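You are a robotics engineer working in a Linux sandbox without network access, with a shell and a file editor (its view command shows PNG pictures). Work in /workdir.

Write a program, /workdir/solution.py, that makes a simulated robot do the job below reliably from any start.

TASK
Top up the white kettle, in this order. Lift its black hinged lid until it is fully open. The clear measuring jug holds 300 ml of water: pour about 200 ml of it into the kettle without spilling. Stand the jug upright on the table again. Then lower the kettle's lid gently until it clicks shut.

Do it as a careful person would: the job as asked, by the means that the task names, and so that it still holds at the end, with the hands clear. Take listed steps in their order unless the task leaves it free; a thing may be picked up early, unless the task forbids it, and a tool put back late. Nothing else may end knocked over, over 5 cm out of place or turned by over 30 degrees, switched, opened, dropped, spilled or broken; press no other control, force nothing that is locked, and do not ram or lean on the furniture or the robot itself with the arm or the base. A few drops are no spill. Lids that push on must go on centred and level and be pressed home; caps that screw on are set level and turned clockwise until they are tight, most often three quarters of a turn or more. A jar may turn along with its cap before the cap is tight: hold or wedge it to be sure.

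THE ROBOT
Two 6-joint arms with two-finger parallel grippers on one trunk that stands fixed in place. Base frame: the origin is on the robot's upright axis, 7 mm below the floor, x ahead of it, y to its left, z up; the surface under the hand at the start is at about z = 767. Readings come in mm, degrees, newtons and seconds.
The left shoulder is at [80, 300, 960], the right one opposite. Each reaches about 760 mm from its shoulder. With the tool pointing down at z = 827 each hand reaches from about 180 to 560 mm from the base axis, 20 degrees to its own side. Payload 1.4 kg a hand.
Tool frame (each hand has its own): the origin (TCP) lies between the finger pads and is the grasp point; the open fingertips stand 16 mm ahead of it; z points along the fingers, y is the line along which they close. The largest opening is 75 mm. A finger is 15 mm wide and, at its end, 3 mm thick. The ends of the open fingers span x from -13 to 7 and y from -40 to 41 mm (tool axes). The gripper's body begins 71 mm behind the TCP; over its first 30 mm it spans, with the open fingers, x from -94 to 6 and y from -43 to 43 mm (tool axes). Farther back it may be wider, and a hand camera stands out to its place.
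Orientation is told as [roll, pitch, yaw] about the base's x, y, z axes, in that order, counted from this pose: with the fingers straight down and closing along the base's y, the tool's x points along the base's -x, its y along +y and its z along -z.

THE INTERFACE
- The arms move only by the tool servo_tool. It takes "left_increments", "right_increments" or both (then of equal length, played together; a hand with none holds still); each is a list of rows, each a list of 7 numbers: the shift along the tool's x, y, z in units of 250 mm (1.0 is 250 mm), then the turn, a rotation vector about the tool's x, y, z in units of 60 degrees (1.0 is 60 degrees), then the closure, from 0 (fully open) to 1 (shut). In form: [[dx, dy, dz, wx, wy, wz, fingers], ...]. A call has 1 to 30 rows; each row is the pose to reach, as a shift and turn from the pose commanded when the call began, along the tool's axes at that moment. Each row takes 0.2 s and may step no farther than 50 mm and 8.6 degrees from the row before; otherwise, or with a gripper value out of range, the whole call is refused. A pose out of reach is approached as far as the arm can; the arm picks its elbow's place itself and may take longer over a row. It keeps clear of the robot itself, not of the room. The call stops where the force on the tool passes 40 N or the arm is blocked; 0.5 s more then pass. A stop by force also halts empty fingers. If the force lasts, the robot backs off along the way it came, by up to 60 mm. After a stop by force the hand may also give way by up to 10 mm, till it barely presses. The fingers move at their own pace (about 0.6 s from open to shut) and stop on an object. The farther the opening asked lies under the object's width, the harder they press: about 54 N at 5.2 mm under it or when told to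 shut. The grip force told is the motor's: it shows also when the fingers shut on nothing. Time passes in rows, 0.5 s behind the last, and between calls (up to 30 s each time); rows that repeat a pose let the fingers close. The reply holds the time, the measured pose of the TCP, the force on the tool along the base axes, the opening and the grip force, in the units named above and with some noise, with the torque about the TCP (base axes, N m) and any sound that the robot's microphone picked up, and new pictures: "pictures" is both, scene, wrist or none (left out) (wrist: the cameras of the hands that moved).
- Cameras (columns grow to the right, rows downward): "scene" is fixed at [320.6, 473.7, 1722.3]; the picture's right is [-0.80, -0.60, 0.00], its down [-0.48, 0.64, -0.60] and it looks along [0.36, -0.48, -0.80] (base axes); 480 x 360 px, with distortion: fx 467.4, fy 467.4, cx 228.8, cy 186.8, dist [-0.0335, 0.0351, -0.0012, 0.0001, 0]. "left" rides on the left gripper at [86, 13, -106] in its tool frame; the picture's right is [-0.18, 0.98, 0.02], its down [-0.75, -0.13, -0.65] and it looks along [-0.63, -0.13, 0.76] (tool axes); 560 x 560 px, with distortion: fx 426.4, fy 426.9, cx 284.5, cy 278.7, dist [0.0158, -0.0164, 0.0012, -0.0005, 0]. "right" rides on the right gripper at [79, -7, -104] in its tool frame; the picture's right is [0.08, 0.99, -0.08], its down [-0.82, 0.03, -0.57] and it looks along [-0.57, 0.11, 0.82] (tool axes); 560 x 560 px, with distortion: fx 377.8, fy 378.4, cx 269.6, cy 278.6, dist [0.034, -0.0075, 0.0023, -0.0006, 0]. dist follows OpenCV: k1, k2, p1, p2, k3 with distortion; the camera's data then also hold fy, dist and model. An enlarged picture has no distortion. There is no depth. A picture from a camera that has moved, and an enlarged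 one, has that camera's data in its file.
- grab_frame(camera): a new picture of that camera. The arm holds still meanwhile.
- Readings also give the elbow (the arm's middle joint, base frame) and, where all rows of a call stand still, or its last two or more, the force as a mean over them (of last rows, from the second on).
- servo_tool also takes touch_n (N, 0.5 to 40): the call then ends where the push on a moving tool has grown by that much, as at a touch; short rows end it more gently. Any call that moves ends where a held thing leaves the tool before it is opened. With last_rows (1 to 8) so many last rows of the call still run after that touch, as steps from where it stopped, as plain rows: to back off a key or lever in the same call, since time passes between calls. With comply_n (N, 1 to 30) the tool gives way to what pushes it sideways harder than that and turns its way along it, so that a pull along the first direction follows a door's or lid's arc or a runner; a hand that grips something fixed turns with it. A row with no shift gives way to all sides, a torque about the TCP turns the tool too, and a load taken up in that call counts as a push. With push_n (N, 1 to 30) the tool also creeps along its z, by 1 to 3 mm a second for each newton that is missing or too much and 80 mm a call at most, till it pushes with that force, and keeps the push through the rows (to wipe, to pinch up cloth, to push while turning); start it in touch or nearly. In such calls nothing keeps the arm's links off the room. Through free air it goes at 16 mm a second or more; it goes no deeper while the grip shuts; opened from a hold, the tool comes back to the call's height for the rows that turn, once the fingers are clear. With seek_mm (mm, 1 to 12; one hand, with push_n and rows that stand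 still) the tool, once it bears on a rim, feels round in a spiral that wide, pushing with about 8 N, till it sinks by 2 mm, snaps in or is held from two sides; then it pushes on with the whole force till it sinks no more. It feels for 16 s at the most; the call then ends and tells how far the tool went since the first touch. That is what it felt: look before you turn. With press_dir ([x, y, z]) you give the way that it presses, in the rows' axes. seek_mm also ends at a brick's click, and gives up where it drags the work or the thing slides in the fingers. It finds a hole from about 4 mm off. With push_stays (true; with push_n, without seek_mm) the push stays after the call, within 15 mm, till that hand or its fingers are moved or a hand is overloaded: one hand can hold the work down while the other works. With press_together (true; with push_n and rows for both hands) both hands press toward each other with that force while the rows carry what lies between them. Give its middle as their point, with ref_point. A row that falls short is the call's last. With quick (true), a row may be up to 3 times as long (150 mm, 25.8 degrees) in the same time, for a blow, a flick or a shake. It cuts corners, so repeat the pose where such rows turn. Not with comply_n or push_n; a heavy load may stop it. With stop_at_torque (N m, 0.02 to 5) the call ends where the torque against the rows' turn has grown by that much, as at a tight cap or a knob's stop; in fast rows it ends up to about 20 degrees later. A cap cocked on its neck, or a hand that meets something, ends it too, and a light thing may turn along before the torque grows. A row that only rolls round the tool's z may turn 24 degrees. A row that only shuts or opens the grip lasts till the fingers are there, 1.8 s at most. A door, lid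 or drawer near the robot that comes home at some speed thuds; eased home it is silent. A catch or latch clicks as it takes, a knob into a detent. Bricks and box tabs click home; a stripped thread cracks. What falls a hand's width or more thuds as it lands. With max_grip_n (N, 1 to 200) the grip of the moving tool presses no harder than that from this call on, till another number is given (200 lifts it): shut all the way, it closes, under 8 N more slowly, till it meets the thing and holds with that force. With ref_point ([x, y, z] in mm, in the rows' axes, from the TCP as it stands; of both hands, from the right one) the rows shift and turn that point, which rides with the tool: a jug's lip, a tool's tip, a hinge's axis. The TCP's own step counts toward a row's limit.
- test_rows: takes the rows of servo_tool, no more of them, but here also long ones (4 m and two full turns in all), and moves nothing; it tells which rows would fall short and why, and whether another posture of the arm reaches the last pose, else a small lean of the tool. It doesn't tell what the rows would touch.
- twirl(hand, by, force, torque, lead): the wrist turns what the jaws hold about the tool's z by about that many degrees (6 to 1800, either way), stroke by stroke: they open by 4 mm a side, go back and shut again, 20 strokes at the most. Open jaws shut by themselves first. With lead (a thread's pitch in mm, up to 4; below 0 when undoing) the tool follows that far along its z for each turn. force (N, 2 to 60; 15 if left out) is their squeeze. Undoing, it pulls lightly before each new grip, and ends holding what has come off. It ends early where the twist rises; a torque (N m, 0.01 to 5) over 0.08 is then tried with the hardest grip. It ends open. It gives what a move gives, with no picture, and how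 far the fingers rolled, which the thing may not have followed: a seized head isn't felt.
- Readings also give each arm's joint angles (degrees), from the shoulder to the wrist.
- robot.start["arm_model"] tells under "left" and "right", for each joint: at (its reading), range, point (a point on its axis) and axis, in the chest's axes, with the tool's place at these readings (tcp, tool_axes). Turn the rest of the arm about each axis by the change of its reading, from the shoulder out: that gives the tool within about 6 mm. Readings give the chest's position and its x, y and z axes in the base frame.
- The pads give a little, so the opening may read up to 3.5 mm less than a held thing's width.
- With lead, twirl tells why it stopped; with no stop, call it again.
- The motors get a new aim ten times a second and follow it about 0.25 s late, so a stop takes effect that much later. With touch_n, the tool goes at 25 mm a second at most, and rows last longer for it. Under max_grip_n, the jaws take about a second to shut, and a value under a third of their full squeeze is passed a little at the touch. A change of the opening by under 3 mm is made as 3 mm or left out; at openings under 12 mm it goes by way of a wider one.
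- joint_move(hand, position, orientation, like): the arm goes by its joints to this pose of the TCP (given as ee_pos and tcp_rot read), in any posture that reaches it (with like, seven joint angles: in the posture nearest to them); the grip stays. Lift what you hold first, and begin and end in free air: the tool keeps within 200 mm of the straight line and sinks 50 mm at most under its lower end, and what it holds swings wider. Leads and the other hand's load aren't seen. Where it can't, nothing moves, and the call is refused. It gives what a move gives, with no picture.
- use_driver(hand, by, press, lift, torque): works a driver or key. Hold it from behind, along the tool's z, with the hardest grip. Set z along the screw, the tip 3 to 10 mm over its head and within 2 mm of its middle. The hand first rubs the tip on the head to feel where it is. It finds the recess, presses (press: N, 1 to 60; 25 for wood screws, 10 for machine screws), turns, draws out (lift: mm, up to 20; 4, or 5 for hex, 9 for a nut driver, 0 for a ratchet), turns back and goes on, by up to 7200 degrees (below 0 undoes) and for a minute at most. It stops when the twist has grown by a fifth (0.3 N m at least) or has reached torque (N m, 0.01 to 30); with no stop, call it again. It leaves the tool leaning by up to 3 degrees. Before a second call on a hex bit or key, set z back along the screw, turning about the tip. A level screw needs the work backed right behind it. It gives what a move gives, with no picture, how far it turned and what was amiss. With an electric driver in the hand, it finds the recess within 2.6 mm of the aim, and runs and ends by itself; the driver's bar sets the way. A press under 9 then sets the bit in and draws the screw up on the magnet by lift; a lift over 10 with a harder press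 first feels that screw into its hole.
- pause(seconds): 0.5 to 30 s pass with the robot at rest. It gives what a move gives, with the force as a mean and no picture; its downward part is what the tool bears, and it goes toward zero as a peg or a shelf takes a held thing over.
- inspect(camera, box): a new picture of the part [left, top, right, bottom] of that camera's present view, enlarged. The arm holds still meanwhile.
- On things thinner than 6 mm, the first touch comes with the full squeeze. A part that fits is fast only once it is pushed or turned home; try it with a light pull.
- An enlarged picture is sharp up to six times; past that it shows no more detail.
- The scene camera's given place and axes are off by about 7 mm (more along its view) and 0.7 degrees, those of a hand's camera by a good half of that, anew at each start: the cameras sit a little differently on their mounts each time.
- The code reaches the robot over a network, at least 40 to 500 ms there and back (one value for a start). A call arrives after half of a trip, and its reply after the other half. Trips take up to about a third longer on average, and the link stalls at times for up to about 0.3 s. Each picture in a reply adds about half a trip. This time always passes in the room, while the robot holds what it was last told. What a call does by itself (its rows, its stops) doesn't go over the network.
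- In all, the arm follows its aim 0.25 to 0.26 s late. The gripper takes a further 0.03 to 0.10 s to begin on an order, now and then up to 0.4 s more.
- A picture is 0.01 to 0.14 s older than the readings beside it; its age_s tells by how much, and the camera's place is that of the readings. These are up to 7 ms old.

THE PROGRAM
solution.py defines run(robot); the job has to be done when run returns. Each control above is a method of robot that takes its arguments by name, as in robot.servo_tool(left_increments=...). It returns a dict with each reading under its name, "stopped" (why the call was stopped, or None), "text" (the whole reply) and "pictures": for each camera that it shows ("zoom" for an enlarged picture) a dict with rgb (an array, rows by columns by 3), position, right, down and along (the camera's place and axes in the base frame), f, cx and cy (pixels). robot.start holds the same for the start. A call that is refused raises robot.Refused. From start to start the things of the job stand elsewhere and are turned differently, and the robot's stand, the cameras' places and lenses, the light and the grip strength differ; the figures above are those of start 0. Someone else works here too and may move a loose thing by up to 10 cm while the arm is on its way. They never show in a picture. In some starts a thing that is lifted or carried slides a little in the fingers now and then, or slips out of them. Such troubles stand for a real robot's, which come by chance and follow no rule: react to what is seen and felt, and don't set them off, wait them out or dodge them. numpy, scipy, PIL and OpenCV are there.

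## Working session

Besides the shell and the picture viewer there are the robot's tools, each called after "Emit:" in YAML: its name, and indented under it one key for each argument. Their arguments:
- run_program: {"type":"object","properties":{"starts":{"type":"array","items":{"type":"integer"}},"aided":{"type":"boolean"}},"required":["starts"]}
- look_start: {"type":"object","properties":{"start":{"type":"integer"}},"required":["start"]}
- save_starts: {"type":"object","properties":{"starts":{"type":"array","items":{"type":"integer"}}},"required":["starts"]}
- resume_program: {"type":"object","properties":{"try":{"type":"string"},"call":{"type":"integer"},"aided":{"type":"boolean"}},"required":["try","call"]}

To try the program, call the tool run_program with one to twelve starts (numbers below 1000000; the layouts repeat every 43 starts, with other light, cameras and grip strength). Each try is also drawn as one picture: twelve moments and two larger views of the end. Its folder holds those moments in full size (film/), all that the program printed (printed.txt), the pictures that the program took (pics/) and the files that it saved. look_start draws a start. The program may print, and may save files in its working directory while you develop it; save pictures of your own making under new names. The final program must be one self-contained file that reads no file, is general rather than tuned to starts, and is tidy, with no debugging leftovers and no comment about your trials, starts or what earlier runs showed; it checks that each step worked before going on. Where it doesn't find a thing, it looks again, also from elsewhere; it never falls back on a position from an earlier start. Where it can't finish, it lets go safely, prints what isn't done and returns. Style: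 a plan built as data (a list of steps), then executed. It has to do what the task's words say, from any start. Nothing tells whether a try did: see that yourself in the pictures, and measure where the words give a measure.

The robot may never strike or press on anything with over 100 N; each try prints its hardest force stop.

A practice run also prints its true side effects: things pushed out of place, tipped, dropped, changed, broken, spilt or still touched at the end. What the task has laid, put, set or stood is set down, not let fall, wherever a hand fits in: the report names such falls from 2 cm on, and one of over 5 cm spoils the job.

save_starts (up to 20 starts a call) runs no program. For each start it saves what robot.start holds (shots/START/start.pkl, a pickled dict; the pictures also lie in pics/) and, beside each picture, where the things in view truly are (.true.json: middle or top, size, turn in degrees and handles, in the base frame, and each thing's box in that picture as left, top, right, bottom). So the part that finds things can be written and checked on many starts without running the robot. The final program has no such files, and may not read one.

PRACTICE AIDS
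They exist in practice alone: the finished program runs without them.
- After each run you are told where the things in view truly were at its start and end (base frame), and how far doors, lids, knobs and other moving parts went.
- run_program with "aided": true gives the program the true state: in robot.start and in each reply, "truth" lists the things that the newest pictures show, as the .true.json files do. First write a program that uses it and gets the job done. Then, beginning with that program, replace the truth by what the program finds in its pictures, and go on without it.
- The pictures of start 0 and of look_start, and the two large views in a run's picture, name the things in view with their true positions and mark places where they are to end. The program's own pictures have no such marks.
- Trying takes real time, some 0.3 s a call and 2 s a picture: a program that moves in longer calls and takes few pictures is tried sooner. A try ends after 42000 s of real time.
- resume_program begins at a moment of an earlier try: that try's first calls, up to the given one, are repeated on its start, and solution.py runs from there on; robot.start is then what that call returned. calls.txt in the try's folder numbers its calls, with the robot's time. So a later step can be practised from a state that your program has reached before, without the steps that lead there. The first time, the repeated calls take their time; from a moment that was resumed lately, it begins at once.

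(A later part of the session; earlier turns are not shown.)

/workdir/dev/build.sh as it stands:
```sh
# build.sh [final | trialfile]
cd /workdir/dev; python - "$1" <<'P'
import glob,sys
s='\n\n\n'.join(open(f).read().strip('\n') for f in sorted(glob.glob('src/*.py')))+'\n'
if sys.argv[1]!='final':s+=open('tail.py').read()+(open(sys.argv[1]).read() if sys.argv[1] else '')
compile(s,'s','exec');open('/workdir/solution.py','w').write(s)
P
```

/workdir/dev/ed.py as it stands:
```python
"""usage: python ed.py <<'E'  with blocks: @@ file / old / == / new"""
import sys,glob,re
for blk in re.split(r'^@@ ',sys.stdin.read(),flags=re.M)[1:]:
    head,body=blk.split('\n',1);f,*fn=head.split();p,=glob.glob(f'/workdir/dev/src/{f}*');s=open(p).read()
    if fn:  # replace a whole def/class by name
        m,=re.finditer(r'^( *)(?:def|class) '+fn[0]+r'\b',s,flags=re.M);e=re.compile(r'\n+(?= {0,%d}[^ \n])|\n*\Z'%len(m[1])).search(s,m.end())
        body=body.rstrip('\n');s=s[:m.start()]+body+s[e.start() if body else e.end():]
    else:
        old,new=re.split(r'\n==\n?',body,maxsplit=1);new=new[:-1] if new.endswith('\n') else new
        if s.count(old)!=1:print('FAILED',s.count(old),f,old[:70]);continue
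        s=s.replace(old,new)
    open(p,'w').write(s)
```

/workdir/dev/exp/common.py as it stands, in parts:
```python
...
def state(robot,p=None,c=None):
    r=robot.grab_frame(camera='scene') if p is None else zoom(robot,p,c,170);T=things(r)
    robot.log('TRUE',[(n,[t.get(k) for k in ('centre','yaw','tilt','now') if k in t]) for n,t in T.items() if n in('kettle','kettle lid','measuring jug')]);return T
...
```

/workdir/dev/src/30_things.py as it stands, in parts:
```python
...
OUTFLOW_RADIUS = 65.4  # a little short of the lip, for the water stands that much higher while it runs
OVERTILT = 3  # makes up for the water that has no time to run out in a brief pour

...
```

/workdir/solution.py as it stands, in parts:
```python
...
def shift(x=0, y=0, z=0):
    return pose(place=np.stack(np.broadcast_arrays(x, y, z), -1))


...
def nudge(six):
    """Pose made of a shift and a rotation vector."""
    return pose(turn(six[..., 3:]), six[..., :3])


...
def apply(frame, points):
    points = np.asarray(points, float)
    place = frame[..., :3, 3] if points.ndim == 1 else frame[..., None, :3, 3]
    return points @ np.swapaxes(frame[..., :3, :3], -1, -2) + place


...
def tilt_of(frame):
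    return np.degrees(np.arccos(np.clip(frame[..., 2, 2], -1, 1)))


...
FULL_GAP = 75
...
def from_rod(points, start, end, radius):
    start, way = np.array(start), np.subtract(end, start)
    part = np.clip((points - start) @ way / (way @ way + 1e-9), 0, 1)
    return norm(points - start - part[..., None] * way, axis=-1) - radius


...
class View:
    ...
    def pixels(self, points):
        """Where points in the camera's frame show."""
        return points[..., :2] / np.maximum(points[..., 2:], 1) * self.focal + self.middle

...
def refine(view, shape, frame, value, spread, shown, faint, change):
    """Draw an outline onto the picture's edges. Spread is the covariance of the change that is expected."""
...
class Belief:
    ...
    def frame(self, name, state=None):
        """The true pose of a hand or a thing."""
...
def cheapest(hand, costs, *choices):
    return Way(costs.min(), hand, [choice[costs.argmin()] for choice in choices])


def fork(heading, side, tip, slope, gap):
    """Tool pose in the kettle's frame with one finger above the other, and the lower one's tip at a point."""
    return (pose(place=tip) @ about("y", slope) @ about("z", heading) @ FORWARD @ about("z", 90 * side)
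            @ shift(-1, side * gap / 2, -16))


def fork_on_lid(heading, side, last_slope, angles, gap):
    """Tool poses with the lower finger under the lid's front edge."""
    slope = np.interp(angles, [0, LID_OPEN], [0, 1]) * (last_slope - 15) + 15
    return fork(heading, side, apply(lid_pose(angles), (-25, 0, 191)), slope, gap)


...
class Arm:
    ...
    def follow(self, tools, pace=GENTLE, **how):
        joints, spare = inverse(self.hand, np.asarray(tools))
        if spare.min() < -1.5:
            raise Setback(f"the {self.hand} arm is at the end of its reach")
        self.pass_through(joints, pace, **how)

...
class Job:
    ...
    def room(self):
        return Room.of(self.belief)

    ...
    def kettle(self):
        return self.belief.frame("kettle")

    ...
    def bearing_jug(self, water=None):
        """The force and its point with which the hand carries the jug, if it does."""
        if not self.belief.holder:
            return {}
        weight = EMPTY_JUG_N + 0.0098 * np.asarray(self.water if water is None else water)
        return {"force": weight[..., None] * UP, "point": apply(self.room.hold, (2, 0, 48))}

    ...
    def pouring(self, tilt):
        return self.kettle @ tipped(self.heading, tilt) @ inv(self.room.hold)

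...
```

```bash
cd /workdir/dev && sed -i 's/^OVERTILT = 3  #/OVERTILT = 2.3  #/' src/30_things.py && python ed.py <<'E'
@@ 80
            self.arm.follow(self.pouring(tilt_of(down[-1] @ self.room.hold) + more), wait=0.4, **self.bearing_jug(goal + 40))
==
            last = self.pouring(tilt_of(down[-1] @ self.room.hold) + more)
            self.arm.follow(last, wait=0.4, **self.bearing_jug(goal + 40))
E
bash build.sh final && python - <<'E'
import ast,re,collections
s=open('/workdir/solution.py').read();t=ast.parse(s)
words=collections.Counter(re.findall(r'[A-Za-z_]\w*',re.sub(r'#.*','',s)))
names=set()
for n in ast.walk(t):
    if isinstance(n,(ast.FunctionDef,ast.ClassDef)):names.add(n.name)
    if isinstance(n,ast.Name) and isinstance(n.ctx,ast.Store):names.add(n.id)
    if isinstance(n,ast.Attribute) and isinstance(n.ctx,ast.Store):names.add(n.attr)
    if isinstance(n,ast.alias):names.add(n.asname or n.name)
print('once:',[n for n in names if words[n]<2])
for f in ast.walk(t):
    if isinstance(f,ast.FunctionDef):
        st={n.id for n in ast.walk(f) if isinstance(n,ast.Name) and isinstance(n.ctx,ast.Store)}|{a.arg for a in f.args.args}
        ld={n.id for n in ast.walk(f) if isinstance(n,ast.Name) and isinstance(n.ctx,ast.Load)}
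        u=st-ld-{'_','self'}
        if u:print(f.name,u)
print([(i+1,len(l)) for i,l in enumerate(s.split('\n')) if len(l)>120],len(s.split('\n')))
print(re.findall(r'.*(?:open\(|truth|pickle|start \d|trial|TODO).*',s))
E
python smoke.py 0 0 7 11 14 && python smoke.py 100 86 126 130 131 132 133
```

```text
once: ['__getitem__']
kettle_body {'lid'}
glass_outline {'level'}
finger_outline {'eye'}
[(537, 121), (547, 121), (644, 122), (840, 121), (960, 121), (963, 122), (1387, 122), (1408, 121)] 1615
['    def lid_is_open(self):']
clean 4 picks [0 1 2 1]
86 0 [-1.  3. 69. 68.] pour, and stand the jug: no arm reaches the jug | Not done: pour, and stand th
126 40 [  0.   9. -91. -24.] pour, and stand the jug: no arm reaches the table | Not done: pour, and stand th
clean 4 picks [0 2 2]
```

```bash
cd /workdir/dev && awk 'length>120{print FILENAME": "$0}' src/*.py
```

```text
src/40_vision.py:     slopes = (view.pixels(apply(frame @ nudge(0.01 * np.eye(7, 6)) @ inv(frame), middle)) - view.pixels(middle)).T / 0.01
src/40_vision.py:         fits += [refine(view, shape, frame, value, spread, shown, faint, change + yaw * np.eye(7)[5]) for yaw in (-9, 9)]
src/50_belief.py:             return self.frame(self.holder, state) @ self.hold @ pivot @ nudge(state[..., self.index["hold"]]) @ inv(pivot)
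src/60_room.py:         return np.maximum.reduce([points[..., 2] - self.kettle[2, 3] - 280] + [-from_rod(flat, *lane) for lane in lanes])
src/62_ways.py:         shift(z=[0, 0, 0, 20]) @ fork_on_lid(heading[column], side[column], last_slope[column], [0, 45, 90, 85], 60)], 1)
src/62_ways.py:         yield cheapest(hand, strain + ((swing + 18) / 26) ** 2 + ((45 - last_slope) / 20) ** 2, heading, side, last_slope)
src/80_job.py:         arc = self.kettle @ fork_on_lid(heading, side, last_slope, np.linspace(22, 89, 12), np.linspace(FULL_GAP, 60, 12))
src/80_job.py:         way_out = fork(heading, side, [(-30, 0, 194), (-38, 0, 191), (-50, 0, 196), (-66, 0, 220)], [22, 34, 40, 40], 60)
```

```bash
cd /workdir/dev && python ed.py <<'E'
@@ 40
    slopes = (view.pixels(apply(frame @ nudge(0.01 * np.eye(7, 6)) @ inv(frame), middle)) - view.pixels(middle)).T / 0.01
==
    nudged = apply(frame @ nudge(0.01 * np.eye(7, 6)) @ inv(frame), middle)
    slopes = (view.pixels(nudged) - view.pixels(middle)).T / 0.01
@@ 40
        fits += [refine(view, shape, frame, value, spread, shown, faint, change + yaw * np.eye(7)[5]) for yaw in (-9, 9)]
==
        for yaw in (-9, 9):
            fits.append(refine(view, shape, frame, value, spread, shown, faint, change + yaw * np.eye(7)[5]))
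@@ 50
            return self.frame(self.holder, state) @ self.hold @ pivot @ nudge(state[..., self.index["hold"]]) @ inv(pivot)
==
            slid = pivot @ nudge(state[..., self.index["hold"]]) @ inv(pivot)
            return self.frame(self.holder, state) @ self.hold @ slid
@@ 60
        return np.maximum.reduce([points[..., 2] - self.kettle[2, 3] - 280] + [-from_rod(flat, *lane) for lane in lanes])
==
        above = points[..., 2] - self.kettle[2, 3] - 280
        return np.maximum.reduce([above] + [-from_rod(flat, *lane) for lane in lanes])
@@ 62
    paths = np.concatenate([
        fork(heading[column], side[column], [(-70, 0, 222), (-34, 0, 184)], 45, FULL_GAP),
        shift(z=[0, 0, 0, 20]) @ fork_on_lid(heading[column], side[column], last_slope[column], [0, 45, 90, 85], 60)], 1)
==
    lever = fork(heading[column], side[column], [(-70, 0, 222), (-34, 0, 184)], 45, FULL_GAP)
    arc = fork_on_lid(heading[column], side[column], last_slope[column], [0, 45, 90, 85], 60)
    paths = np.concatenate([lever, shift(z=[0, 0, 0, 20]) @ arc], 1)
    awkward = ((swing + 18) / 26) ** 2 + ((45 - last_slope) / 20) ** 2
@@ 62
        yield cheapest(hand, strain + ((swing + 18) / 26) ** 2 + ((45 - last_slope) / 20) ** 2, heading, side, last_slope)
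==
        yield cheapest(hand, strain + awkward, heading, side, last_slope)
@@ 80
        arc = self.kettle @ fork_on_lid(heading, side, last_slope, np.linspace(22, 89, 12), np.linspace(FULL_GAP, 60, 12))
==
        angles, gaps = np.linspace(22, 89, 12), np.linspace(FULL_GAP, 60, 12)
        arc = self.kettle @ fork_on_lid(heading, side, last_slope, angles, gaps)
@@ 80
        way_out = fork(heading, side, [(-30, 0, 194), (-38, 0, 191), (-50, 0, 196), (-66, 0, 220)], [22, 34, 40, 40], 60)
==
        tips = [(-30, 0, 194), (-38, 0, 191), (-50, 0, 196), (-66, 0, 220)]
        way_out = fork(heading, side, tips, [22, 34, 40, 40], 60)
E
bash build.sh final && python smoke.py 0 0 7 11 14 3 && tail -5 /workdir/solution.py && md5sum /workdir/solution.py && python -c "
import random;random.seed(20270105);s=random.sample(range(100,1000000),12);print(s,[x%43 for x in s])"
```

```text
clean 5 picks [0 1 3 1]
            except troubles as trouble:
                print(f"let go: {trouble}")
            print("Not done:", "; ".join(step.what for step in PLAN[number:]))
            return
    print(f"Done: poured {job.water_at_first - job.water:.0f} of {job.water_at_first:.0f} ml.")
4e2c5c67de148356921bb6e8de2b2a74  /workdir/solution.py
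[729328, 677150, 856695, 520589, 778881, 645795, 541104, 746533, 259918, 485679, 434731, 556258] [5, 29, 6, 31, 22, 21, 35, 10, 26, 37, 1, 10]
```

Emit:
run_program:
  starts: [729328,677150,856695,520589,778881,645795,541104,746533,259918,485679,434731,556258]

```text
start 729328: the program ran to its end; ended at 501 s after 237 calls; force stops 0; side effects: none; picture: runs/035_start729328/film.png
truly, at the start (base frame, mm): kettle lid middle [497.0, 306.0, 952.0], turned to -0.0 degrees (shut 0.0, open 82.0); measuring jug middle [535.0, -26.0, 826.0], turned 167.0 degrees; kettle middle [490.0, 279.0, 851.0], turned -105.0 degrees; tea table top top [801.0, -481.0, 754.0], turned 4.0 degrees; kettle switch middle [390.0, 280.0, 775.0], turned to -0.0 degrees (shut 0.0, open 14.0); microfibre cloth middle [699.0, -449.0, 756.0], its own corners [[522.0, -292.0, 757.0], [543.0, -615.0, 758.0], [866.0, -600.0, 757.0], [845.0, -277.0, 756.0]], 100% lying open; kettle base middle [698.0, 301.0, 765.0], turned -123.0 degrees
truly, at the end (base frame, mm): kettle lid middle [496.0, 300.0, 952.0], turned to -0.0 degrees (shut 0.0, open 82.0); measuring jug middle [566.0, -23.0, 826.0], turned 146.0 degrees; kettle middle [488.0, 274.0, 851.0], turned -106.0 degrees; tea table top top [801.0, -481.0, 754.0], turned 4.0 degrees; kettle switch middle [388.0, 276.0, 775.0], turned to 0.0 degrees (shut 0.0, open 14.0)
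truly, parts that move: kettle lid turns from 0 (shut) to 82 (open) degrees: -0 at the start, -0 to 82 on the way, -0 at the end; kettle switch turns from 0 (shut) to 14 (open) degrees: -0 at the start, -0 to -0 on the way, 0 at the end; spray bottle trigger turns from 0 (shut) to 20 (open) degrees: -0 at the start, -0 to -0 on the way, -0 at the end
lift the lid: the lid's catch didn't give
pour, and stand the jug: the jug doesn't show in the hand
pour, and stand the jug: the jug doesn't show in the hand
Done: poured 226 of 286 ml.

start 677150: the program ran to its end; ended at 409 s after 220 calls; force stops 0; side effects: spilled 38 ml or g; spilled 6 ml, which were soaked up; something was spilt; picture: runs/035_start677150/film.png
truly, at the start (base frame, mm): kettle lid middle [435.0, 202.0, 951.0], turned to -0.0 degrees (shut 0.0, open 82.0); measuring jug middle [636.0, -74.0, 825.0], turned -6.0 degrees; kettle middle [457.0, 185.0, 850.0], turned -38.0 degrees; kettle switch middle [417.0, 94.0, 774.0], turned to -0.0 degrees (shut 0.0, open 14.0); microfibre cloth middle [586.0, -410.0, 755.0], its own corners [[417.0, -244.0, 756.0], [422.0, -567.0, 757.0], [745.0, -569.0, 755.0], [740.0, -246.0, 755.0]], 100% lying open; kettle base middle [778.0, 387.0, 764.0], turned -103.0 degrees; spray bottle trigger middle [819.0, 24.0, 994.0], turned to -0.0 degrees (shut 0.0, open 20.0)
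truly, at the end (base frame, mm): kettle lid middle [435.0, 201.0, 951.0], turned to -0.0 degrees (shut 0.0, open 82.0); measuring jug middle [581.0, -144.0, 825.0], turned -145.0 degrees; kettle middle [457.0, 184.0, 850.0], turned -38.0 degrees; tea table top top [686.0, -447.0, 752.0], turned 1.0 degrees
truly, parts that move: kettle lid turns from 0 (shut) to 82 (open) degrees: -0 at the start, -0 to 82 on the way, -0 at the end; kettle switch turns from 0 (shut) to 14 (open) degrees: -0 at the start, -0 to -0 on the way, 0 at the end; spray bottle trigger turns from 0 (shut) to 20 (open) degrees: -0 at the start, -0 to -0 on the way, -0 at the end
pour, and stand the jug: the left arm stopped: stopped in row 10 (left hand): the held thing left the tool; the commanded pose is now the measured one
pour, and stand the jug: the left arm stopped: stopped in row 5 (left hand): the held thing left the tool; the commanded pose is now the measured one
Done: poured 204 of 283 ml.

start 856695: the program ran to its end; ended at 359 s after 185 calls; force stops 0; side effects: none; picture: runs/035_start856695/film.png
truly, at the start (base frame, mm): kettle lid middle [587.0, 157.0, 967.0], turned to -0.0 degrees (shut 0.0, open 82.0); measuring jug middle [566.0, -72.0, 840.0], turned 85.0 degrees; kettle middle [567.0, 176.0, 866.0], turned 139.0 degrees; kettle switch middle [612.0, 265.0, 790.0], turned to -0.0 degrees (shut 0.0, open 14.0); microfibre cloth middle [691.0, -401.0, 771.0], its own corners [[510.0, -249.0, 772.0], [541.0, -571.0, 773.0], [863.0, -547.0, 771.0], [832.0, -225.0, 771.0]], 100% lying open
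truly, at the end (base frame, mm): kettle lid middle [591.0, 167.0, 967.0], turned to -0.0 degrees (shut 0.0, open 82.0); measuring jug middle [488.0, -7.0, 840.0], turned -152.0 degrees; kettle middle [571.0, 186.0, 866.0], turned 137.0 degrees
truly, parts that move: kettle lid turns from 0 (shut) to 82 (open) degrees: -0 at the start, -0 to 82 on the way, -0 at the end; kettle switch turns from 0 (shut) to 14 (open) degrees: -0 at the start, -0 to -0 on the way, 0 at the end; spray bottle trigger turns from 0 (shut) to 20 (open) degrees: -0 at the start, -0 to -0 on the way, -0 at the end
Done: poured 213 of 309 ml.

start 520589: the program ran to its end; ended at 280 s after 138 calls; force stops 0; side effects: none; picture: runs/035_start520589/film.png
truly, at the start (base frame, mm): kettle lid middle [565.0, 164.0, 968.0], turned to -0.0 degrees (shut 0.0, open 82.0); measuring jug middle [603.0, -32.0, 841.0], turned -168.0 degrees; kettle middle [593.0, 167.0, 867.0], turned 7.0 degrees; tea table top top [714.0, -462.0, 769.0], turned 3.0 degrees; microfibre cloth middle [612.0, -429.0, 772.0], its own corners [[438.0, -269.0, 773.0], [455.0, -592.0, 774.0], [777.0, -582.0, 772.0], [761.0, -259.0, 772.0]], 100% lying open
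truly, at the end (base frame, mm): kettle lid middle [565.0, 164.0, 968.0], turned to -0.0 degrees (shut 0.0, open 82.0); measuring jug middle [614.0, -42.0, 841.0], turned -169.0 degrees; kettle middle [593.0, 167.0, 867.0], turned 7.0 degrees; tea table top top [714.0, -462.0, 769.0], turned 3.0 degrees
truly, parts that move: kettle lid turns from 0 (shut) to 82 (open) degrees: -0 at the start, -0 to 82 on the way, -0 at the end; kettle switch turns from 0 (shut) to 14 (open) degrees: -0 at the start, -0 to -0 on the way, 0 at the end; spray bottle trigger turns from 0 (shut) to 20 (open) degrees: -0 at the start, -0 to -0 on the way, -0 at the end
pour, and stand the jug: no arm reaches the kettle's mouth
Done: poured 206 of 280 ml.

start 778881: the program ran to its end; ended at 290 s after 137 calls; force stops 0; side effects: none; picture: runs/035_start778881/film.png
truly, at the start (base frame, mm): kettle lid middle [513.0, 107.0, 958.0], turned to -0.0 degrees (shut 0.0, open 82.0); measuring jug middle [537.0, -182.0, 832.0], turned 38.0 degrees; kettle middle [529.0, 130.0, 858.0], turned 56.0 degrees; tea table top top [863.0, -594.0, 760.0], turned 6.0 degrees; kettle switch middle [622.0, 96.0, 782.0], turned to -0.0 degrees (shut 0.0, open 14.0); kettle base middle [753.0, 201.0, 771.0], turned -59.0 degrees
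truly, at the end (base frame, mm): kettle lid middle [515.0, 108.0, 958.0], turned to -0.0 degrees (shut 0.0, open 82.0); measuring jug middle [534.0, -206.0, 832.0], turned -59.0 degrees; kettle middle [532.0, 131.0, 858.0], turned 55.0 degrees; tea table top top [863.0, -594.0, 760.0], turned 6.0 degrees
truly, parts that move: kettle lid turns from 0 (shut) to 82 (open) degrees: -0 at the start, -0 to 82 on the way, -0 at the end; kettle switch turns from 0 (shut) to 14 (open) degrees: -0 at the start, -0 to -0 on the way, 0 at the end; spray bottle trigger turns from 0 (shut) to 20 (open) degrees: -0 at the start, -0 to -0 on the way, -0 at the end
Done: poured 213 of 289 ml.

start 645795: the program ran to its end; ended at 268 s after 136 calls; force stops 0; side effects: none; picture: runs/035_start645795/film.png
truly, at the start (base frame, mm): kettle lid middle [449.0, 167.0, 962.0], turned to -0.0 degrees (shut 0.0, open 82.0); measuring jug middle [724.0, 14.0, 836.0], turned 61.0 degrees; kettle middle [454.0, 140.0, 861.0], turned -78.0 degrees; kettle switch middle [365.0, 96.0, 785.0], turned to -0.0 degrees (shut 0.0, open 14.0); microfibre cloth middle [634.0, -423.0, 766.0], its own corners [[462.0, -261.0, 767.0], [474.0, -585.0, 768.0], [797.0, -579.0, 766.0], [785.0, -255.0, 766.0]], 100% lying open; kettle base middle [791.0, 386.0, 775.0], turned -103.0 degrees
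truly, at the end (base frame, mm): kettle lid middle [448.0, 163.0, 962.0], turned to -0.0 degrees (shut 0.0, open 82.0); measuring jug middle [579.0, -64.0, 836.0], turned 53.0 degrees; kettle middle [454.0, 135.0, 861.0], turned -75.0 degrees; tea table top top [735.0, -458.0, 763.0], turned 3.0 degrees
truly, parts that move: kettle lid turns from 0 (shut) to 82 (open) degrees: -0 at the start, -0 to 82 on the way, -0 at the end; kettle switch turns from 0 (shut) to 14 (open) degrees: -0 at the start, -0 to -0 on the way, 0 at the end; spray bottle trigger turns from 0 (shut) to 20 (open) degrees: -0 at the start, -0 to -0 on the way, -0 at the end
Done: poured 200 of 281 ml.

start 541104: the program ran to its end; ended at 323 s after 167 calls; force stops 0; side effects: none; picture: runs/035_start541104/film.png
truly, at the start (base frame, mm): kettle lid middle [659.0, -273.0, 968.0], turned to -0.0 degrees (shut 0.0, open 82.0); measuring jug middle [486.0, -598.0, 842.0], turned 158.0 degrees; kettle middle [634.0, -287.0, 867.0], turned -149.0 degrees; tea table top top [227.0, -845.0, 769.0], turned -38.0 degrees; kettle switch middle [564.0, -217.0, 791.0], turned to -0.0 degrees (shut 0.0, open 14.0)
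truly, at the end (base frame, mm): kettle lid middle [657.0, -282.0, 968.0], turned to -0.0 degrees (shut 0.0, open 82.0); measuring jug middle [523.0, -580.0, 842.0], turned 88.0 degrees; kettle middle [634.0, -298.0, 867.0], turned -144.0 degrees; tea table top top [227.0, -845.0, 769.0], turned -38.0 degrees
truly, parts that move: kettle lid turns from 0 (shut) to 82 (open) degrees: -0 at the start, -0 to 82 on the way, -0 at the end; kettle switch turns from 0 (shut) to 14 (open) degrees: -0 at the start, -0 to -0 on the way, 0 at the end; spray bottle trigger turns from 0 (shut) to 20 (open) degrees: -0 at the start, -0 to -0 on the way, -0 at the end
Done: poured 214 of 281 ml.

start 746533: the program ran to its end; ended at 291 s after 141 calls; force stops 0; side effects: none; picture: runs/035_start746533/film.png
truly, at the start (base frame, mm): kettle lid middle [456.0, 14.0, 955.0], turned to -0.0 degrees (shut 0.0, open 82.0); measuring jug middle [537.0, -266.0, 829.0], turned 59.0 degrees; kettle middle [454.0, 42.0, 855.0], turned 95.0 degrees; kettle switch middle [548.0, 75.0, 779.0], turned to -0.0 degrees (shut 0.0, open 14.0); microfibre cloth middle [555.0, -550.0, 760.0], its own corners [[409.0, -364.0, 760.0], [372.0, -685.0, 762.0], [692.0, -729.0, 760.0], [729.0, -407.0, 760.0]], 100% lying open; kettle base middle [712.0, 191.0, 768.0], turned -45.0 degrees; spray bottle middle [737.0, -153.0, 886.0], turned -73.0 degrees
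truly, at the end (base frame, mm): kettle lid middle [456.0, 14.0, 955.0], turned to -0.0 degrees (shut 0.0, open 82.0); measuring jug middle [546.0, -284.0, 829.0], turned -20.0 degrees; kettle middle [454.0, 42.0, 855.0], turned 95.0 degrees
truly, parts that move: kettle lid turns from 0 (shut) to 82 (open) degrees: -0 at the start, -0 to 82 on the way, -0 at the end; kettle switch turns from 0 (shut) to 14 (open) degrees: -0 at the start, -0 to -0 on the way, 0 at the end; spray bottle trigger turns from 0 (shut) to 20 (open) degrees: -0 at the start, -0 to -0 on the way, -0 at the end
Done: poured 219 of 292 ml.

start 259918: the program ran to its end; ended at 375 s after 190 calls; force stops 0; side effects: none; picture: runs/035_start259918/film.png
truly, at the start (base frame, mm): kettle lid middle [538.0, 192.0, 955.0], turned to -0.0 degrees (shut 0.0, open 82.0); measuring jug middle [538.0, -176.0, 829.0], turned 179.0 degrees; kettle middle [530.0, 166.0, 854.0], turned -107.0 degrees; tea table top top [691.0, -516.0, 756.0], turned -2.0 degrees; kettle switch middle [430.0, 170.0, 778.0], turned to -0.0 degrees (shut 0.0, open 14.0); microfibre cloth middle [593.0, -474.0, 759.0], its own corners [[433.0, -300.0, 760.0], [421.0, -623.0, 761.0], [744.0, -641.0, 759.0], [755.0, -318.0, 759.0]], 100% lying open
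truly, at the end (base frame, mm): kettle lid middle [535.0, 189.0, 955.0], turned to -0.0 degrees (shut 0.0, open 82.0); measuring jug middle [517.0, -133.0, 829.0], turned 133.0 degrees; kettle middle [527.0, 162.0, 854.0], turned -105.0 degrees; tea table top top [691.0, -516.0, 756.0], turned -2.0 degrees
truly, parts that move: kettle lid turns from 0 (shut) to 82 (open) degrees: -0 at the start, -0 to 82 on the way, -0 at the end; kettle switch turns from 0 (shut) to 14 (open) degrees: -0 at the start, -0 to -0 on the way, 0 at the end; spray bottle trigger turns from 0 (shut) to 20 (open) degrees: -0 at the start, -0 to -0 on the way, -0 at the end
lift the lid: the lid's catch didn't give
lift the lid: the lid's catch didn't give
Done: poured 205 of 283 ml.

start 485679: the program ran to its end; ended at 337 s after 174 calls; force stops 0; side effects: none; picture: runs/035_start485679/film.png
truly, at the start (base frame, mm): kettle lid middle [539.0, 230.0, 960.0], turned to -0.0 degrees (shut 0.0, open 82.0); measuring jug middle [633.0, -135.0, 834.0], turned 165.0 degrees; kettle middle [527.0, 255.0, 859.0], turned 115.0 degrees; tea table top top [728.0, -509.0, 761.0], turned 2.0 degrees; microfibre cloth middle [627.0, -472.0, 764.0], its own corners [[458.0, -307.0, 765.0], [464.0, -631.0, 766.0], [787.0, -631.0, 764.0], [781.0, -307.0, 764.0]], 100% lying open; kettle switch middle [604.0, 319.0, 783.0], turned to -0.0 degrees (shut 0.0, open 14.0)
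truly, at the end (base frame, mm): kettle lid middle [540.0, 232.0, 960.0], turned to -0.0 degrees (shut 0.0, open 82.0); measuring jug middle [557.0, -91.0, 834.0], turned -118.0 degrees; kettle middle [529.0, 257.0, 859.0], turned 116.0 degrees; tea table top top [728.0, -509.0, 761.0], turned 2.0 degrees
truly, parts that move: kettle lid turns from 0 (shut) to 82 (open) degrees: -0 at the start, -0 to 82 on the way, -0 at the end; kettle switch turns from 0 (shut) to 14 (open) degrees: -0 at the start, -0 to -0 on the way, 0 at the end; spray bottle trigger turns from 0 (shut) to 20 (open) degrees: -0 at the start, -0 to -0 on the way, -0 at the end
Done: poured 206 of 286 ml.

start 434731: the program ran to its end; ended at 344 s after 171 calls; force stops 0; side effects: none; picture: runs/035_start434731/film.png
truly, at the start (base frame, mm): kettle lid middle [449.0, 235.0, 953.0], turned to -0.0 degrees (shut 0.0, open 82.0); measuring jug middle [598.0, -104.0, 827.0], turned -127.0 degrees; kettle middle [431.0, 214.0, 853.0], turned -129.0 degrees; tea table top top [750.0, -453.0, 755.0], turned 6.0 degrees; kettle switch middle [341.0, 256.0, 777.0], turned to -0.0 degrees (shut 0.0, open 14.0); microfibre cloth middle [647.0, -425.0, 758.0], its own corners [[465.0, -273.0, 758.0], [497.0, -595.0, 760.0], [819.0, -570.0, 758.0], [787.0, -248.0, 758.0]], 100% lying open; kettle base middle [750.0, 382.0, 766.0], turned -27.0 degrees
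truly, at the end (base frame, mm): kettle lid middle [445.0, 230.0, 953.0], turned to -0.0 degrees (shut 0.0, open 82.0); measuring jug middle [575.0, -55.0, 827.0], turned 175.0 degrees; kettle middle [427.0, 209.0, 853.0], turned -128.0 degrees; tea table top top [750.0, -453.0, 755.0], turned 6.0 degrees; kettle switch middle [337.0, 250.0, 777.0], turned to 0.0 degrees (shut 0.0, open 14.0)
truly, parts that move: kettle lid turns from 0 (shut) to 82 (open) degrees: -0 at the start, -0 to 82 on the way, -0 at the end; kettle switch turns from 0 (shut) to 14 (open) degrees: -0 at the start, -0 to -0 on the way, 0 at the end; spray bottle trigger turns from 0 (shut) to 20 (open) degrees: -0 at the start, -0 to -0 on the way, -0 at the end
Done: poured 211 of 287 ml.

start 556258: the program ran to its end; ended at 264 s after 142 calls; force stops 0; side effects: none; picture: runs/035_start556258/film.png
truly, at the start (base frame, mm): kettle lid middle [456.0, 14.0, 955.0], turned to -0.0 degrees (shut 0.0, open 82.0); measuring jug middle [537.0, -266.0, 829.0], turned 59.0 degrees; kettle middle [454.0, 42.0, 855.0], turned 95.0 degrees; tea table top top [649.0, -600.0, 757.0], turned -6.0 degrees; kettle switch middle [548.0, 75.0, 779.0], turned to -0.0 degrees (shut 0.0, open 14.0); microfibre cloth middle [555.0, -550.0, 760.0], its own corners [[409.0, -364.0, 760.0], [372.0, -685.0, 762.0], [692.0, -729.0, 760.0], [729.0, -407.0, 760.0]], 100% lying open; kettle base middle [712.0, 191.0, 768.0], turned -45.0 degrees; spray bottle middle [737.0, -153.0, 886.0], turned -73.0 degrees; spray bottle trigger middle [726.0, -119.0, 973.0], turned to -0.0 degrees (shut 0.0, open 20.0)
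truly, at the end (base frame, mm): kettle lid middle [456.0, 14.0, 955.0], turned to -0.0 degrees (shut 0.0, open 82.0); measuring jug middle [547.0, -283.0, 829.0], turned -21.0 degrees; kettle middle [454.0, 42.0, 855.0], turned 95.0 degrees; tea table top top [649.0, -600.0, 757.0], turned -6.0 degrees
truly, parts that move: kettle lid turns from 0 (shut) to 82 (open) degrees: -0 at the start, -0 to 82 on the way, -0 at the end; kettle switch turns from 0 (shut) to 14 (open) degrees: -0 at the start, -0 to -0 on the way, 0 at the end; spray bottle trigger turns from 0 (shut) to 20 (open) degrees: -0 at the start, -0 to -0 on the way, -0 at the end
Done: poured 203 of 285 ml.
```

View /workdir/runs/035_start677150/film.png

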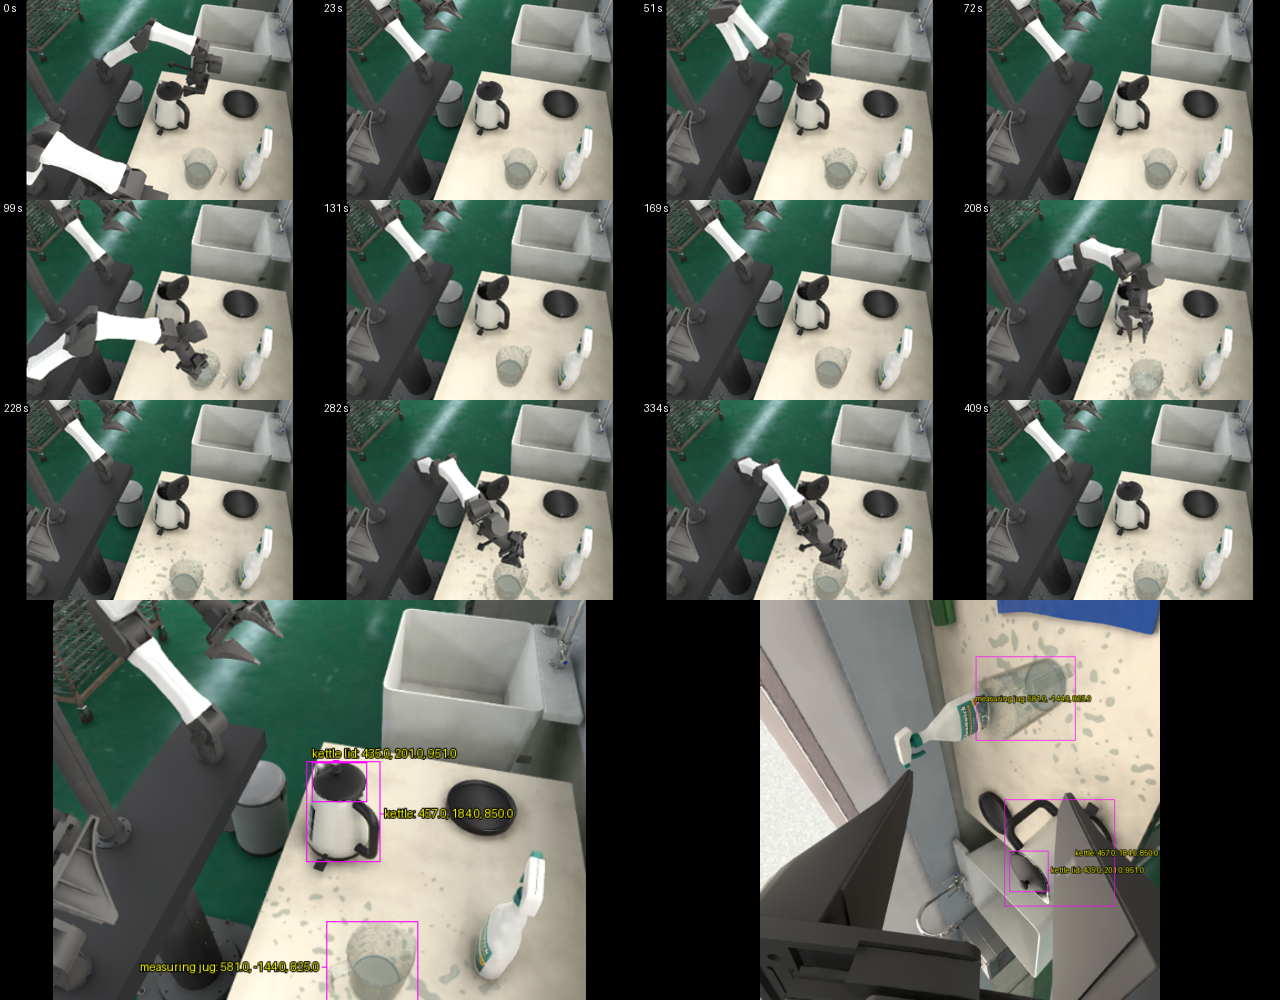

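```bash
cd /workdir && cp solution.py dev/final_035.py; ls runs/035_start677150 | head; head -c 600 runs/035_start677150/calls.txt; grep -n -i 'left the tool\|thud\|stopped' runs/035_start677150/calls.txt | cut -c1-250; cd dev; bash build.sh
```

```text
calls.txt
film
film.png
pics
printed.txt
solution.py
1 2.0 s servo_tool
2 4.0 s servo_tool
3 8.9 s servo_tool
4 10.5 s servo_tool
5 14.1 s servo_tool
6 18.9 s servo_tool
7 18.9 s grab_frame
8 19.3 s inspect
9 23.1 s grab_frame
10 23.6 s inspect
11 28.2 s servo_tool
12 28.3 s inspect
13 28.9 s grab_frame
14 35.6 s servo_tool
15 35.7 s inspect
16 36.1 s grab_frame
17 38.2 s servo_tool
18 38.2 s inspect
19 38.7 s grab_frame
20 41.5 s servo_tool
21 41.6 s inspect
22 42.1 s grab_frame
23 44.6 s servo_tool
24 46.0 s servo_tool
25 51.4 s servo_tool
26 54.2 s servo_tool
27 57.8 s servo_tool
28 60.6 s servo_tool
29 62.9 s servo_tool
30 63.0 s grab_frame
```

Emit:
run_program:
  starts: [729328,259918,520589]
  aided: true

```text
start 729328: the program ran to its end; ended at 495 s after 220 calls; force stops 0; side effects: none; picture: runs/036_start729328/film.png
truly, at the start (base frame, mm): kettle lid middle [497.0, 306.0, 952.0], turned to -0.0 degrees (shut 0.0, open 82.0); measuring jug middle [535.0, -26.0, 826.0], turned 167.0 degrees; kettle middle [490.0, 279.0, 851.0], turned -105.0 degrees; tea table top top [801.0, -481.0, 754.0], turned 4.0 degrees; kettle switch middle [390.0, 280.0, 775.0], turned to -0.0 degrees (shut 0.0, open 14.0); microfibre cloth middle [699.0, -449.0, 756.0], its own corners [[522.0, -292.0, 757.0], [543.0, -615.0, 758.0], [866.0, -600.0, 757.0], [845.0, -277.0, 756.0]], 100% lying open; kettle base middle [698.0, 301.0, 765.0], turned -123.0 degrees
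truly, at the end (base frame, mm): kettle lid middle [485.0, 257.0, 1010.0], turned to 82.0 degrees (shut 0.0, open 82.0); measuring jug middle [588.0, -11.0, 826.0], turned 155.0 degrees; kettle middle [490.0, 279.0, 851.0], turned -105.0 degrees; tea table top top [801.0, -481.0, 754.0], turned 4.0 degrees; kettle switch middle [390.0, 280.0, 775.0], turned to 0.0 degrees (shut 0.0, open 14.0)
truly, parts that move: kettle lid turns from 0 (shut) to 82 (open) degrees: -0 at the start, -0 to 82 on the way, 82 at the end; kettle switch turns from 0 (shut) to 14 (open) degrees: -0 at the start, -0 to -0 on the way, 0 at the end; spray bottle trigger turns from 0 (shut) to 20 (open) degrees: -0 at the start, -0 to -0 on the way, -0 at the end
pour, and stand the jug: the jug doesn't show in the hand
pour, and stand the jug: the jug doesn't show in the hand
pour, and stand the jug: the jug doesn't show in the hand
pour, and stand the jug: the jug doesn't show in the hand
Not done: pour, and stand the jug; lower the lid; click the lid shut; leave the kettle turned as it was; take the hands clear

start 259918: the program ran to its end; ended at 381 s after 197 calls; force stops 0; side effects: none; picture: runs/036_start259918/film.png
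truly, at the start (base frame, mm): kettle lid middle [538.0, 192.0, 955.0], turned to -0.0 degrees (shut 0.0, open 82.0); measuring jug middle [538.0, -176.0, 829.0], turned 179.0 degrees; kettle middle [530.0, 166.0, 854.0], turned -107.0 degrees; tea table top top [691.0, -516.0, 756.0], turned -2.0 degrees; kettle switch middle [430.0, 170.0, 778.0], turned to -0.0 degrees (shut 0.0, open 14.0); microfibre cloth middle [593.0, -474.0, 759.0], its own corners [[433.0, -300.0, 760.0], [421.0, -623.0, 761.0], [744.0, -641.0, 759.0], [755.0, -318.0, 759.0]], 100% lying open
truly, at the end (base frame, mm): kettle lid middle [534.0, 187.0, 955.0], turned to -0.0 degrees (shut 0.0, open 82.0); measuring jug middle [499.0, -72.0, 829.0], turned 81.0 degrees; kettle middle [526.0, 160.0, 854.0], turned -105.0 degrees; tea table top top [691.0, -516.0, 756.0], turned -2.0 degrees
truly, parts that move: kettle lid turns from 0 (shut) to 82 (open) degrees: -0 at the start, -0 to 82 on the way, -0 at the end; kettle switch turns from 0 (shut) to 14 (open) degrees: -0 at the start, -0 to -0 on the way, 0 at the end; spray bottle trigger turns from 0 (shut) to 20 (open) degrees: -0 at the start, -0 to -0 on the way, -0 at the end
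lift the lid: the lid's catch didn't give
lift the lid: the lid's catch didn't give
Done: poured 213 of 283 ml.

start 520589: the program ran to its end; ended at 277 s after 138 calls; force stops 0; side effects: none; picture: runs/036_start520589/film.png
truly, at the start (base frame, mm): kettle lid middle [565.0, 164.0, 968.0], turned to -0.0 degrees (shut 0.0, open 82.0); measuring jug middle [603.0, -32.0, 841.0], turned -168.0 degrees; kettle middle [593.0, 167.0, 867.0], turned 7.0 degrees; tea table top top [714.0, -462.0, 769.0], turned 3.0 degrees; microfibre cloth middle [612.0, -429.0, 772.0], its own corners [[438.0, -269.0, 773.0], [455.0, -592.0, 774.0], [777.0, -582.0, 772.0], [761.0, -259.0, 772.0]], 100% lying open
truly, at the end (base frame, mm): kettle lid middle [565.0, 164.0, 968.0], turned to -0.0 degrees (shut 0.0, open 82.0); measuring jug middle [617.0, -45.0, 841.0], turned -161.0 degrees; kettle middle [593.0, 167.0, 867.0], turned 7.0 degrees; tea table top top [714.0, -462.0, 769.0], turned 3.0 degrees
truly, parts that move: kettle lid turns from 0 (shut) to 82 (open) degrees: -0 at the start, -0 to 82 on the way, -0 at the end; kettle switch turns from 0 (shut) to 14 (open) degrees: -0 at the start, -0 to -0 on the way, 0 at the end; spray bottle trigger turns from 0 (shut) to 20 (open) degrees: -0 at the start, -0 to -0 on the way, -0 at the end
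pour, and stand the jug: no arm reaches the kettle's mouth
Done: poured 209 of 280 ml.
```

```bash
cd /workdir/dev && grep -B7 '!!' ../runs/036_start729328/log.txt | cut -c1-165; grep WAY ../runs/036_start729328/log.txt; echo;  grep -B8 '!!' ../runs/036_start520589/log.txt | cut -c1-165; grep WAY ../runs/036_start520589/log.txt
```

```text
[46]  see jug scene ok 0.51/60 [-0.8 -0.6 -0.6 -0.4  0.5  0.   0. ] -> [ 2.7  1.5 -0.1 -0.6 -0.4  3.8] tilt 0.8
[46] << take_jug cpu4 k [498. 309. 753.] -105.0  m [552. -25. 789.] 171.0 1 lid 82.0 tab 754.0
[46] >> aim_jug
[46] WAY the kettle's mouth 0.4 left [40]
[48] l t115 [ 491.  491. 1038.] miss [-3.1 -0.6 -1.8] [-0.  -0.1  0.2  0.7  0.2  0.4] gap 5.3 TILT 35.5 27
[49]  see jug left NO 0.08/4 0.13/6 [ 1.3  4.2  4.4  1.2 -0.4  0.2  0. ] -> [ 2.7  1.5 -0.1 -0.6 -0.4  3.8] tilt 35.4
[50]  see jug scene NO 0.15/7 0.35/18 [-1.3 -4.5  2.3 -0.3  0.5 -0.4  0. ] -> [ 2.7  1.5 -0.1 -0.6 -0.4  3.8] tilt 35.4
[50] !! aim_jug Setback("the jug doesn't show in the hand")
--
[108]  see jug scene ok 0.49/53 [ 1.1 -0.3 -0.3  0.   0.1  0.2 -0. ] -> [ 1.8  0.3  0.5 -0.9 -1.3  5. ] tilt 1.6
[108] << take_jug cpu3 k [498. 309. 753.] -105.0  m [594.   2. 788.] 170.0 2 lid 82.0 tab 753.8
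[108] >> aim_jug
[108] WAY the kettle's mouth 0.8 left [40]
[110] l t243 [ 488.  491. 1040.] miss [0.2 0.9 1.9] [-0.   0.  -0.4  0.2  0.3  0.6] gap 5.3 TILT 35.5 28
[111]  see jug left NO 0.11/7 0.14/8 [-4.3 -0.2 -4.  -1.5  1.5 -0.6 -0. ] -> [ 1.8  0.3  0.5 -0.9 -1.3  5. ] tilt 35.5
[112]  see jug scene NO 0.20/10 0.35/18 [-3.7 -7.1  0.8 -1.7  2.4 -0.1 -0. ] -> [ 1.8  0.3  0.5 -0.9 -1.3  5. ] tilt 35.5
[112] !! aim_jug Setback("the jug doesn't show in the hand")
--
[145]  see jug scene ok 0.45/53 [ 1.  -1.8 -2.7 -0.1  0.1  0.4  0. ] -> [ 1.7 -2.6 -0.1 -1.3 -0.6  2. ] tilt 1.5
[145] << take_jug cpu3 k [498. 309. 753.] -105.0  m [599.  -5. 792.] 174.0 2 lid 82.0 tab 753.3
[145] >> aim_jug
[145] WAY the kettle's mouth 0.2 left [40]
[147] l t336 [ 486.  493. 1040.] miss [ 0.5 -2.   1.5] [-0.2 -0.1 -0.3  0.3 -0.1  0.3] gap 6.2 TILT 35.1 31
[148]  see jug left NO 0.17/13 0.19/14 [-2.7 -3.2  2.9 -1.   1.2  0.3  0. ] -> [ 1.7 -2.6 -0.1 -1.3 -0.6  2. ] tilt 35.1
[149]  see jug scene NO 0.27/14 0.38/20 [-1.8 -4.1  1.3 -0.6  1.1 -0.1 -0. ] -> [ 1.7 -2.6 -0.1 -1.3 -0.6  2. ] tilt 35.1
[149] !! aim_jug Setback("the jug doesn't show in the hand")
--
[204]  see jug scene ok 0.41/44 [ 0.  -1.5 -1.8 -0.2 -0.2 -0.3  0. ] -> [ 1.8  0.4 -0.6 -0.3 -0.4  1.8] tilt 0.5
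[204] << take_jug cpu3 k [498. 309. 753.] -105.0  m [600. -11. 788.] 156.0 1 lid 82.0 tab 753.3
[204] >> aim_jug
[204] WAY the kettle's mouth 0.3 left [40]
[206] l t460 [ 486.  493. 1040.] miss [-0.9  1.2 -0.6] [ 0.2 -0.1  0.2 -0.  -0.1  0.6] gap 7.0 TILT 35.3 31
[207]  see jug left NO 0.16/13 0.13/10 [-2.4 -1.8  2.7 -0.5  1.1  0.5  0. ] -> [ 1.8  0.4 -0.6 -0.3 -0.4  1.8] tilt 35.3
[208]  see jug scene NO 0.30/14 0.39/19 [-4.5 -5.1  2.2 -1.3  2.1  0.5  0. ] -> [ 1.8  0.4 -0.6 -0.3 -0.4  1.8] tilt 35.3
[208] !! aim_jug Setback("the jug doesn't show in the hand")
[10] WAY the kettle 2.2 None []
[10] WAY the lid 1.9 left [40, -1, 45]
[30] WAY the jug 1.2 left [[(-40, 58, -1)]]
[46] WAY the kettle's mouth 0.4 left [40]
[51] WAY the table 0.0 left [array([562., -28., 168.])]
[71] WAY the jug 4.0 left [[(-100, 45, -1)], array([597.,   3., 164.])]
[97] WAY the jug 1.1 left [[(-40, 58, -1)]]
[108] WAY the kettle's mouth 0.8 left [40]
[113] WAY the table 0.0 left [array([601.,  -1., 165.])]
[133] WAY the jug 3.0 None []
[133] WAY the jug 3.0 left [[(-40, 58, -1)]]
[145] WAY the kettle's mouth 0.2 left [40]
[150] WAY the table 0.6 left [array([605.,  -5., 170.])]
[170] WAY the jug 3.9 left [[(-70, 45, -1)], array([607.,  -7., 155.])]
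[193] WAY the jug 1.1 left [[(-40, 58, -1)]]
[204] WAY the kettle's mouth 0.3 left [40]
[209] WAY the table 0.0 left [array([611., -11., 155.])]

[41]  see jug scene ok 0.47/81 0.47/80 [ 0.1  0.1  0.3  0.3  0.2  0.2 -0.2] -> [621.  -26.8 191.4] 40.2
[42]  see jug left ok 0.44/23 0.46/26 [-2.2 -0.6  1.7  0.6  0.3 -0.4 -0. ] -> [621.1 -26.4 191.4] 40.2
[43] l t99 [597. -79. 897.] miss [-0.7  0.6 -0.2] [ 0.1 -0.1  0.2  0.1 -0.3  0.1] gap 39.0 lid 82.0
[45] l t104 [599. -77. 941.] miss [ 0.3  3.2 -8.5] [ 0.2  0.4  0.5 -0.1  0.3  0.3] gap 6.5 TILT 0.9 1
[46]  see jug left ok 0.41/24 0.38/23 [-11.8   5.3   2.    0.2   2.2 -11.5   0. ] -> [ -1.3  -2.    0.5   1.7   1.1 -11.4] tilt 1.7
[47]  see jug scene ok 0.35/44 [ 1.   3.8 -1.2  0.3  0.3 -0.8  0. ] -> [ -1.   -2.3   0.2   1.9   1.  -11.6] tilt 1.7
[47] << take_jug cpu4 k [562. 163. 769.] 7.0  m [628. -33. 798.] 179.0 1 lid 82.0 tab 768.5
[47] >> aim_jug
[47] !! aim_jug Setback("no arm reaches the kettle's mouth")
[10] WAY the kettle 0.1 None []
[10] WAY the lid 0.1 left [-15, 1, 45]
[30] WAY the jug 1.2 left [[(40, 58, 1)]]
[48] WAY the table 0.0 left [array([ 621.,  -27., -169.])]
[65] WAY the jug 1.1 left [[(-115, 58, -1)]]
[76] WAY the kettle's mouth 0.0 left [50]
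[93] WAY the table 1.3 left [array([ 624.,  -31., -162.])]
[105] WAY the lid 0.1 left [-15, 1, 45]
[120] WAY the knob 0.4 left [0, 55]
```

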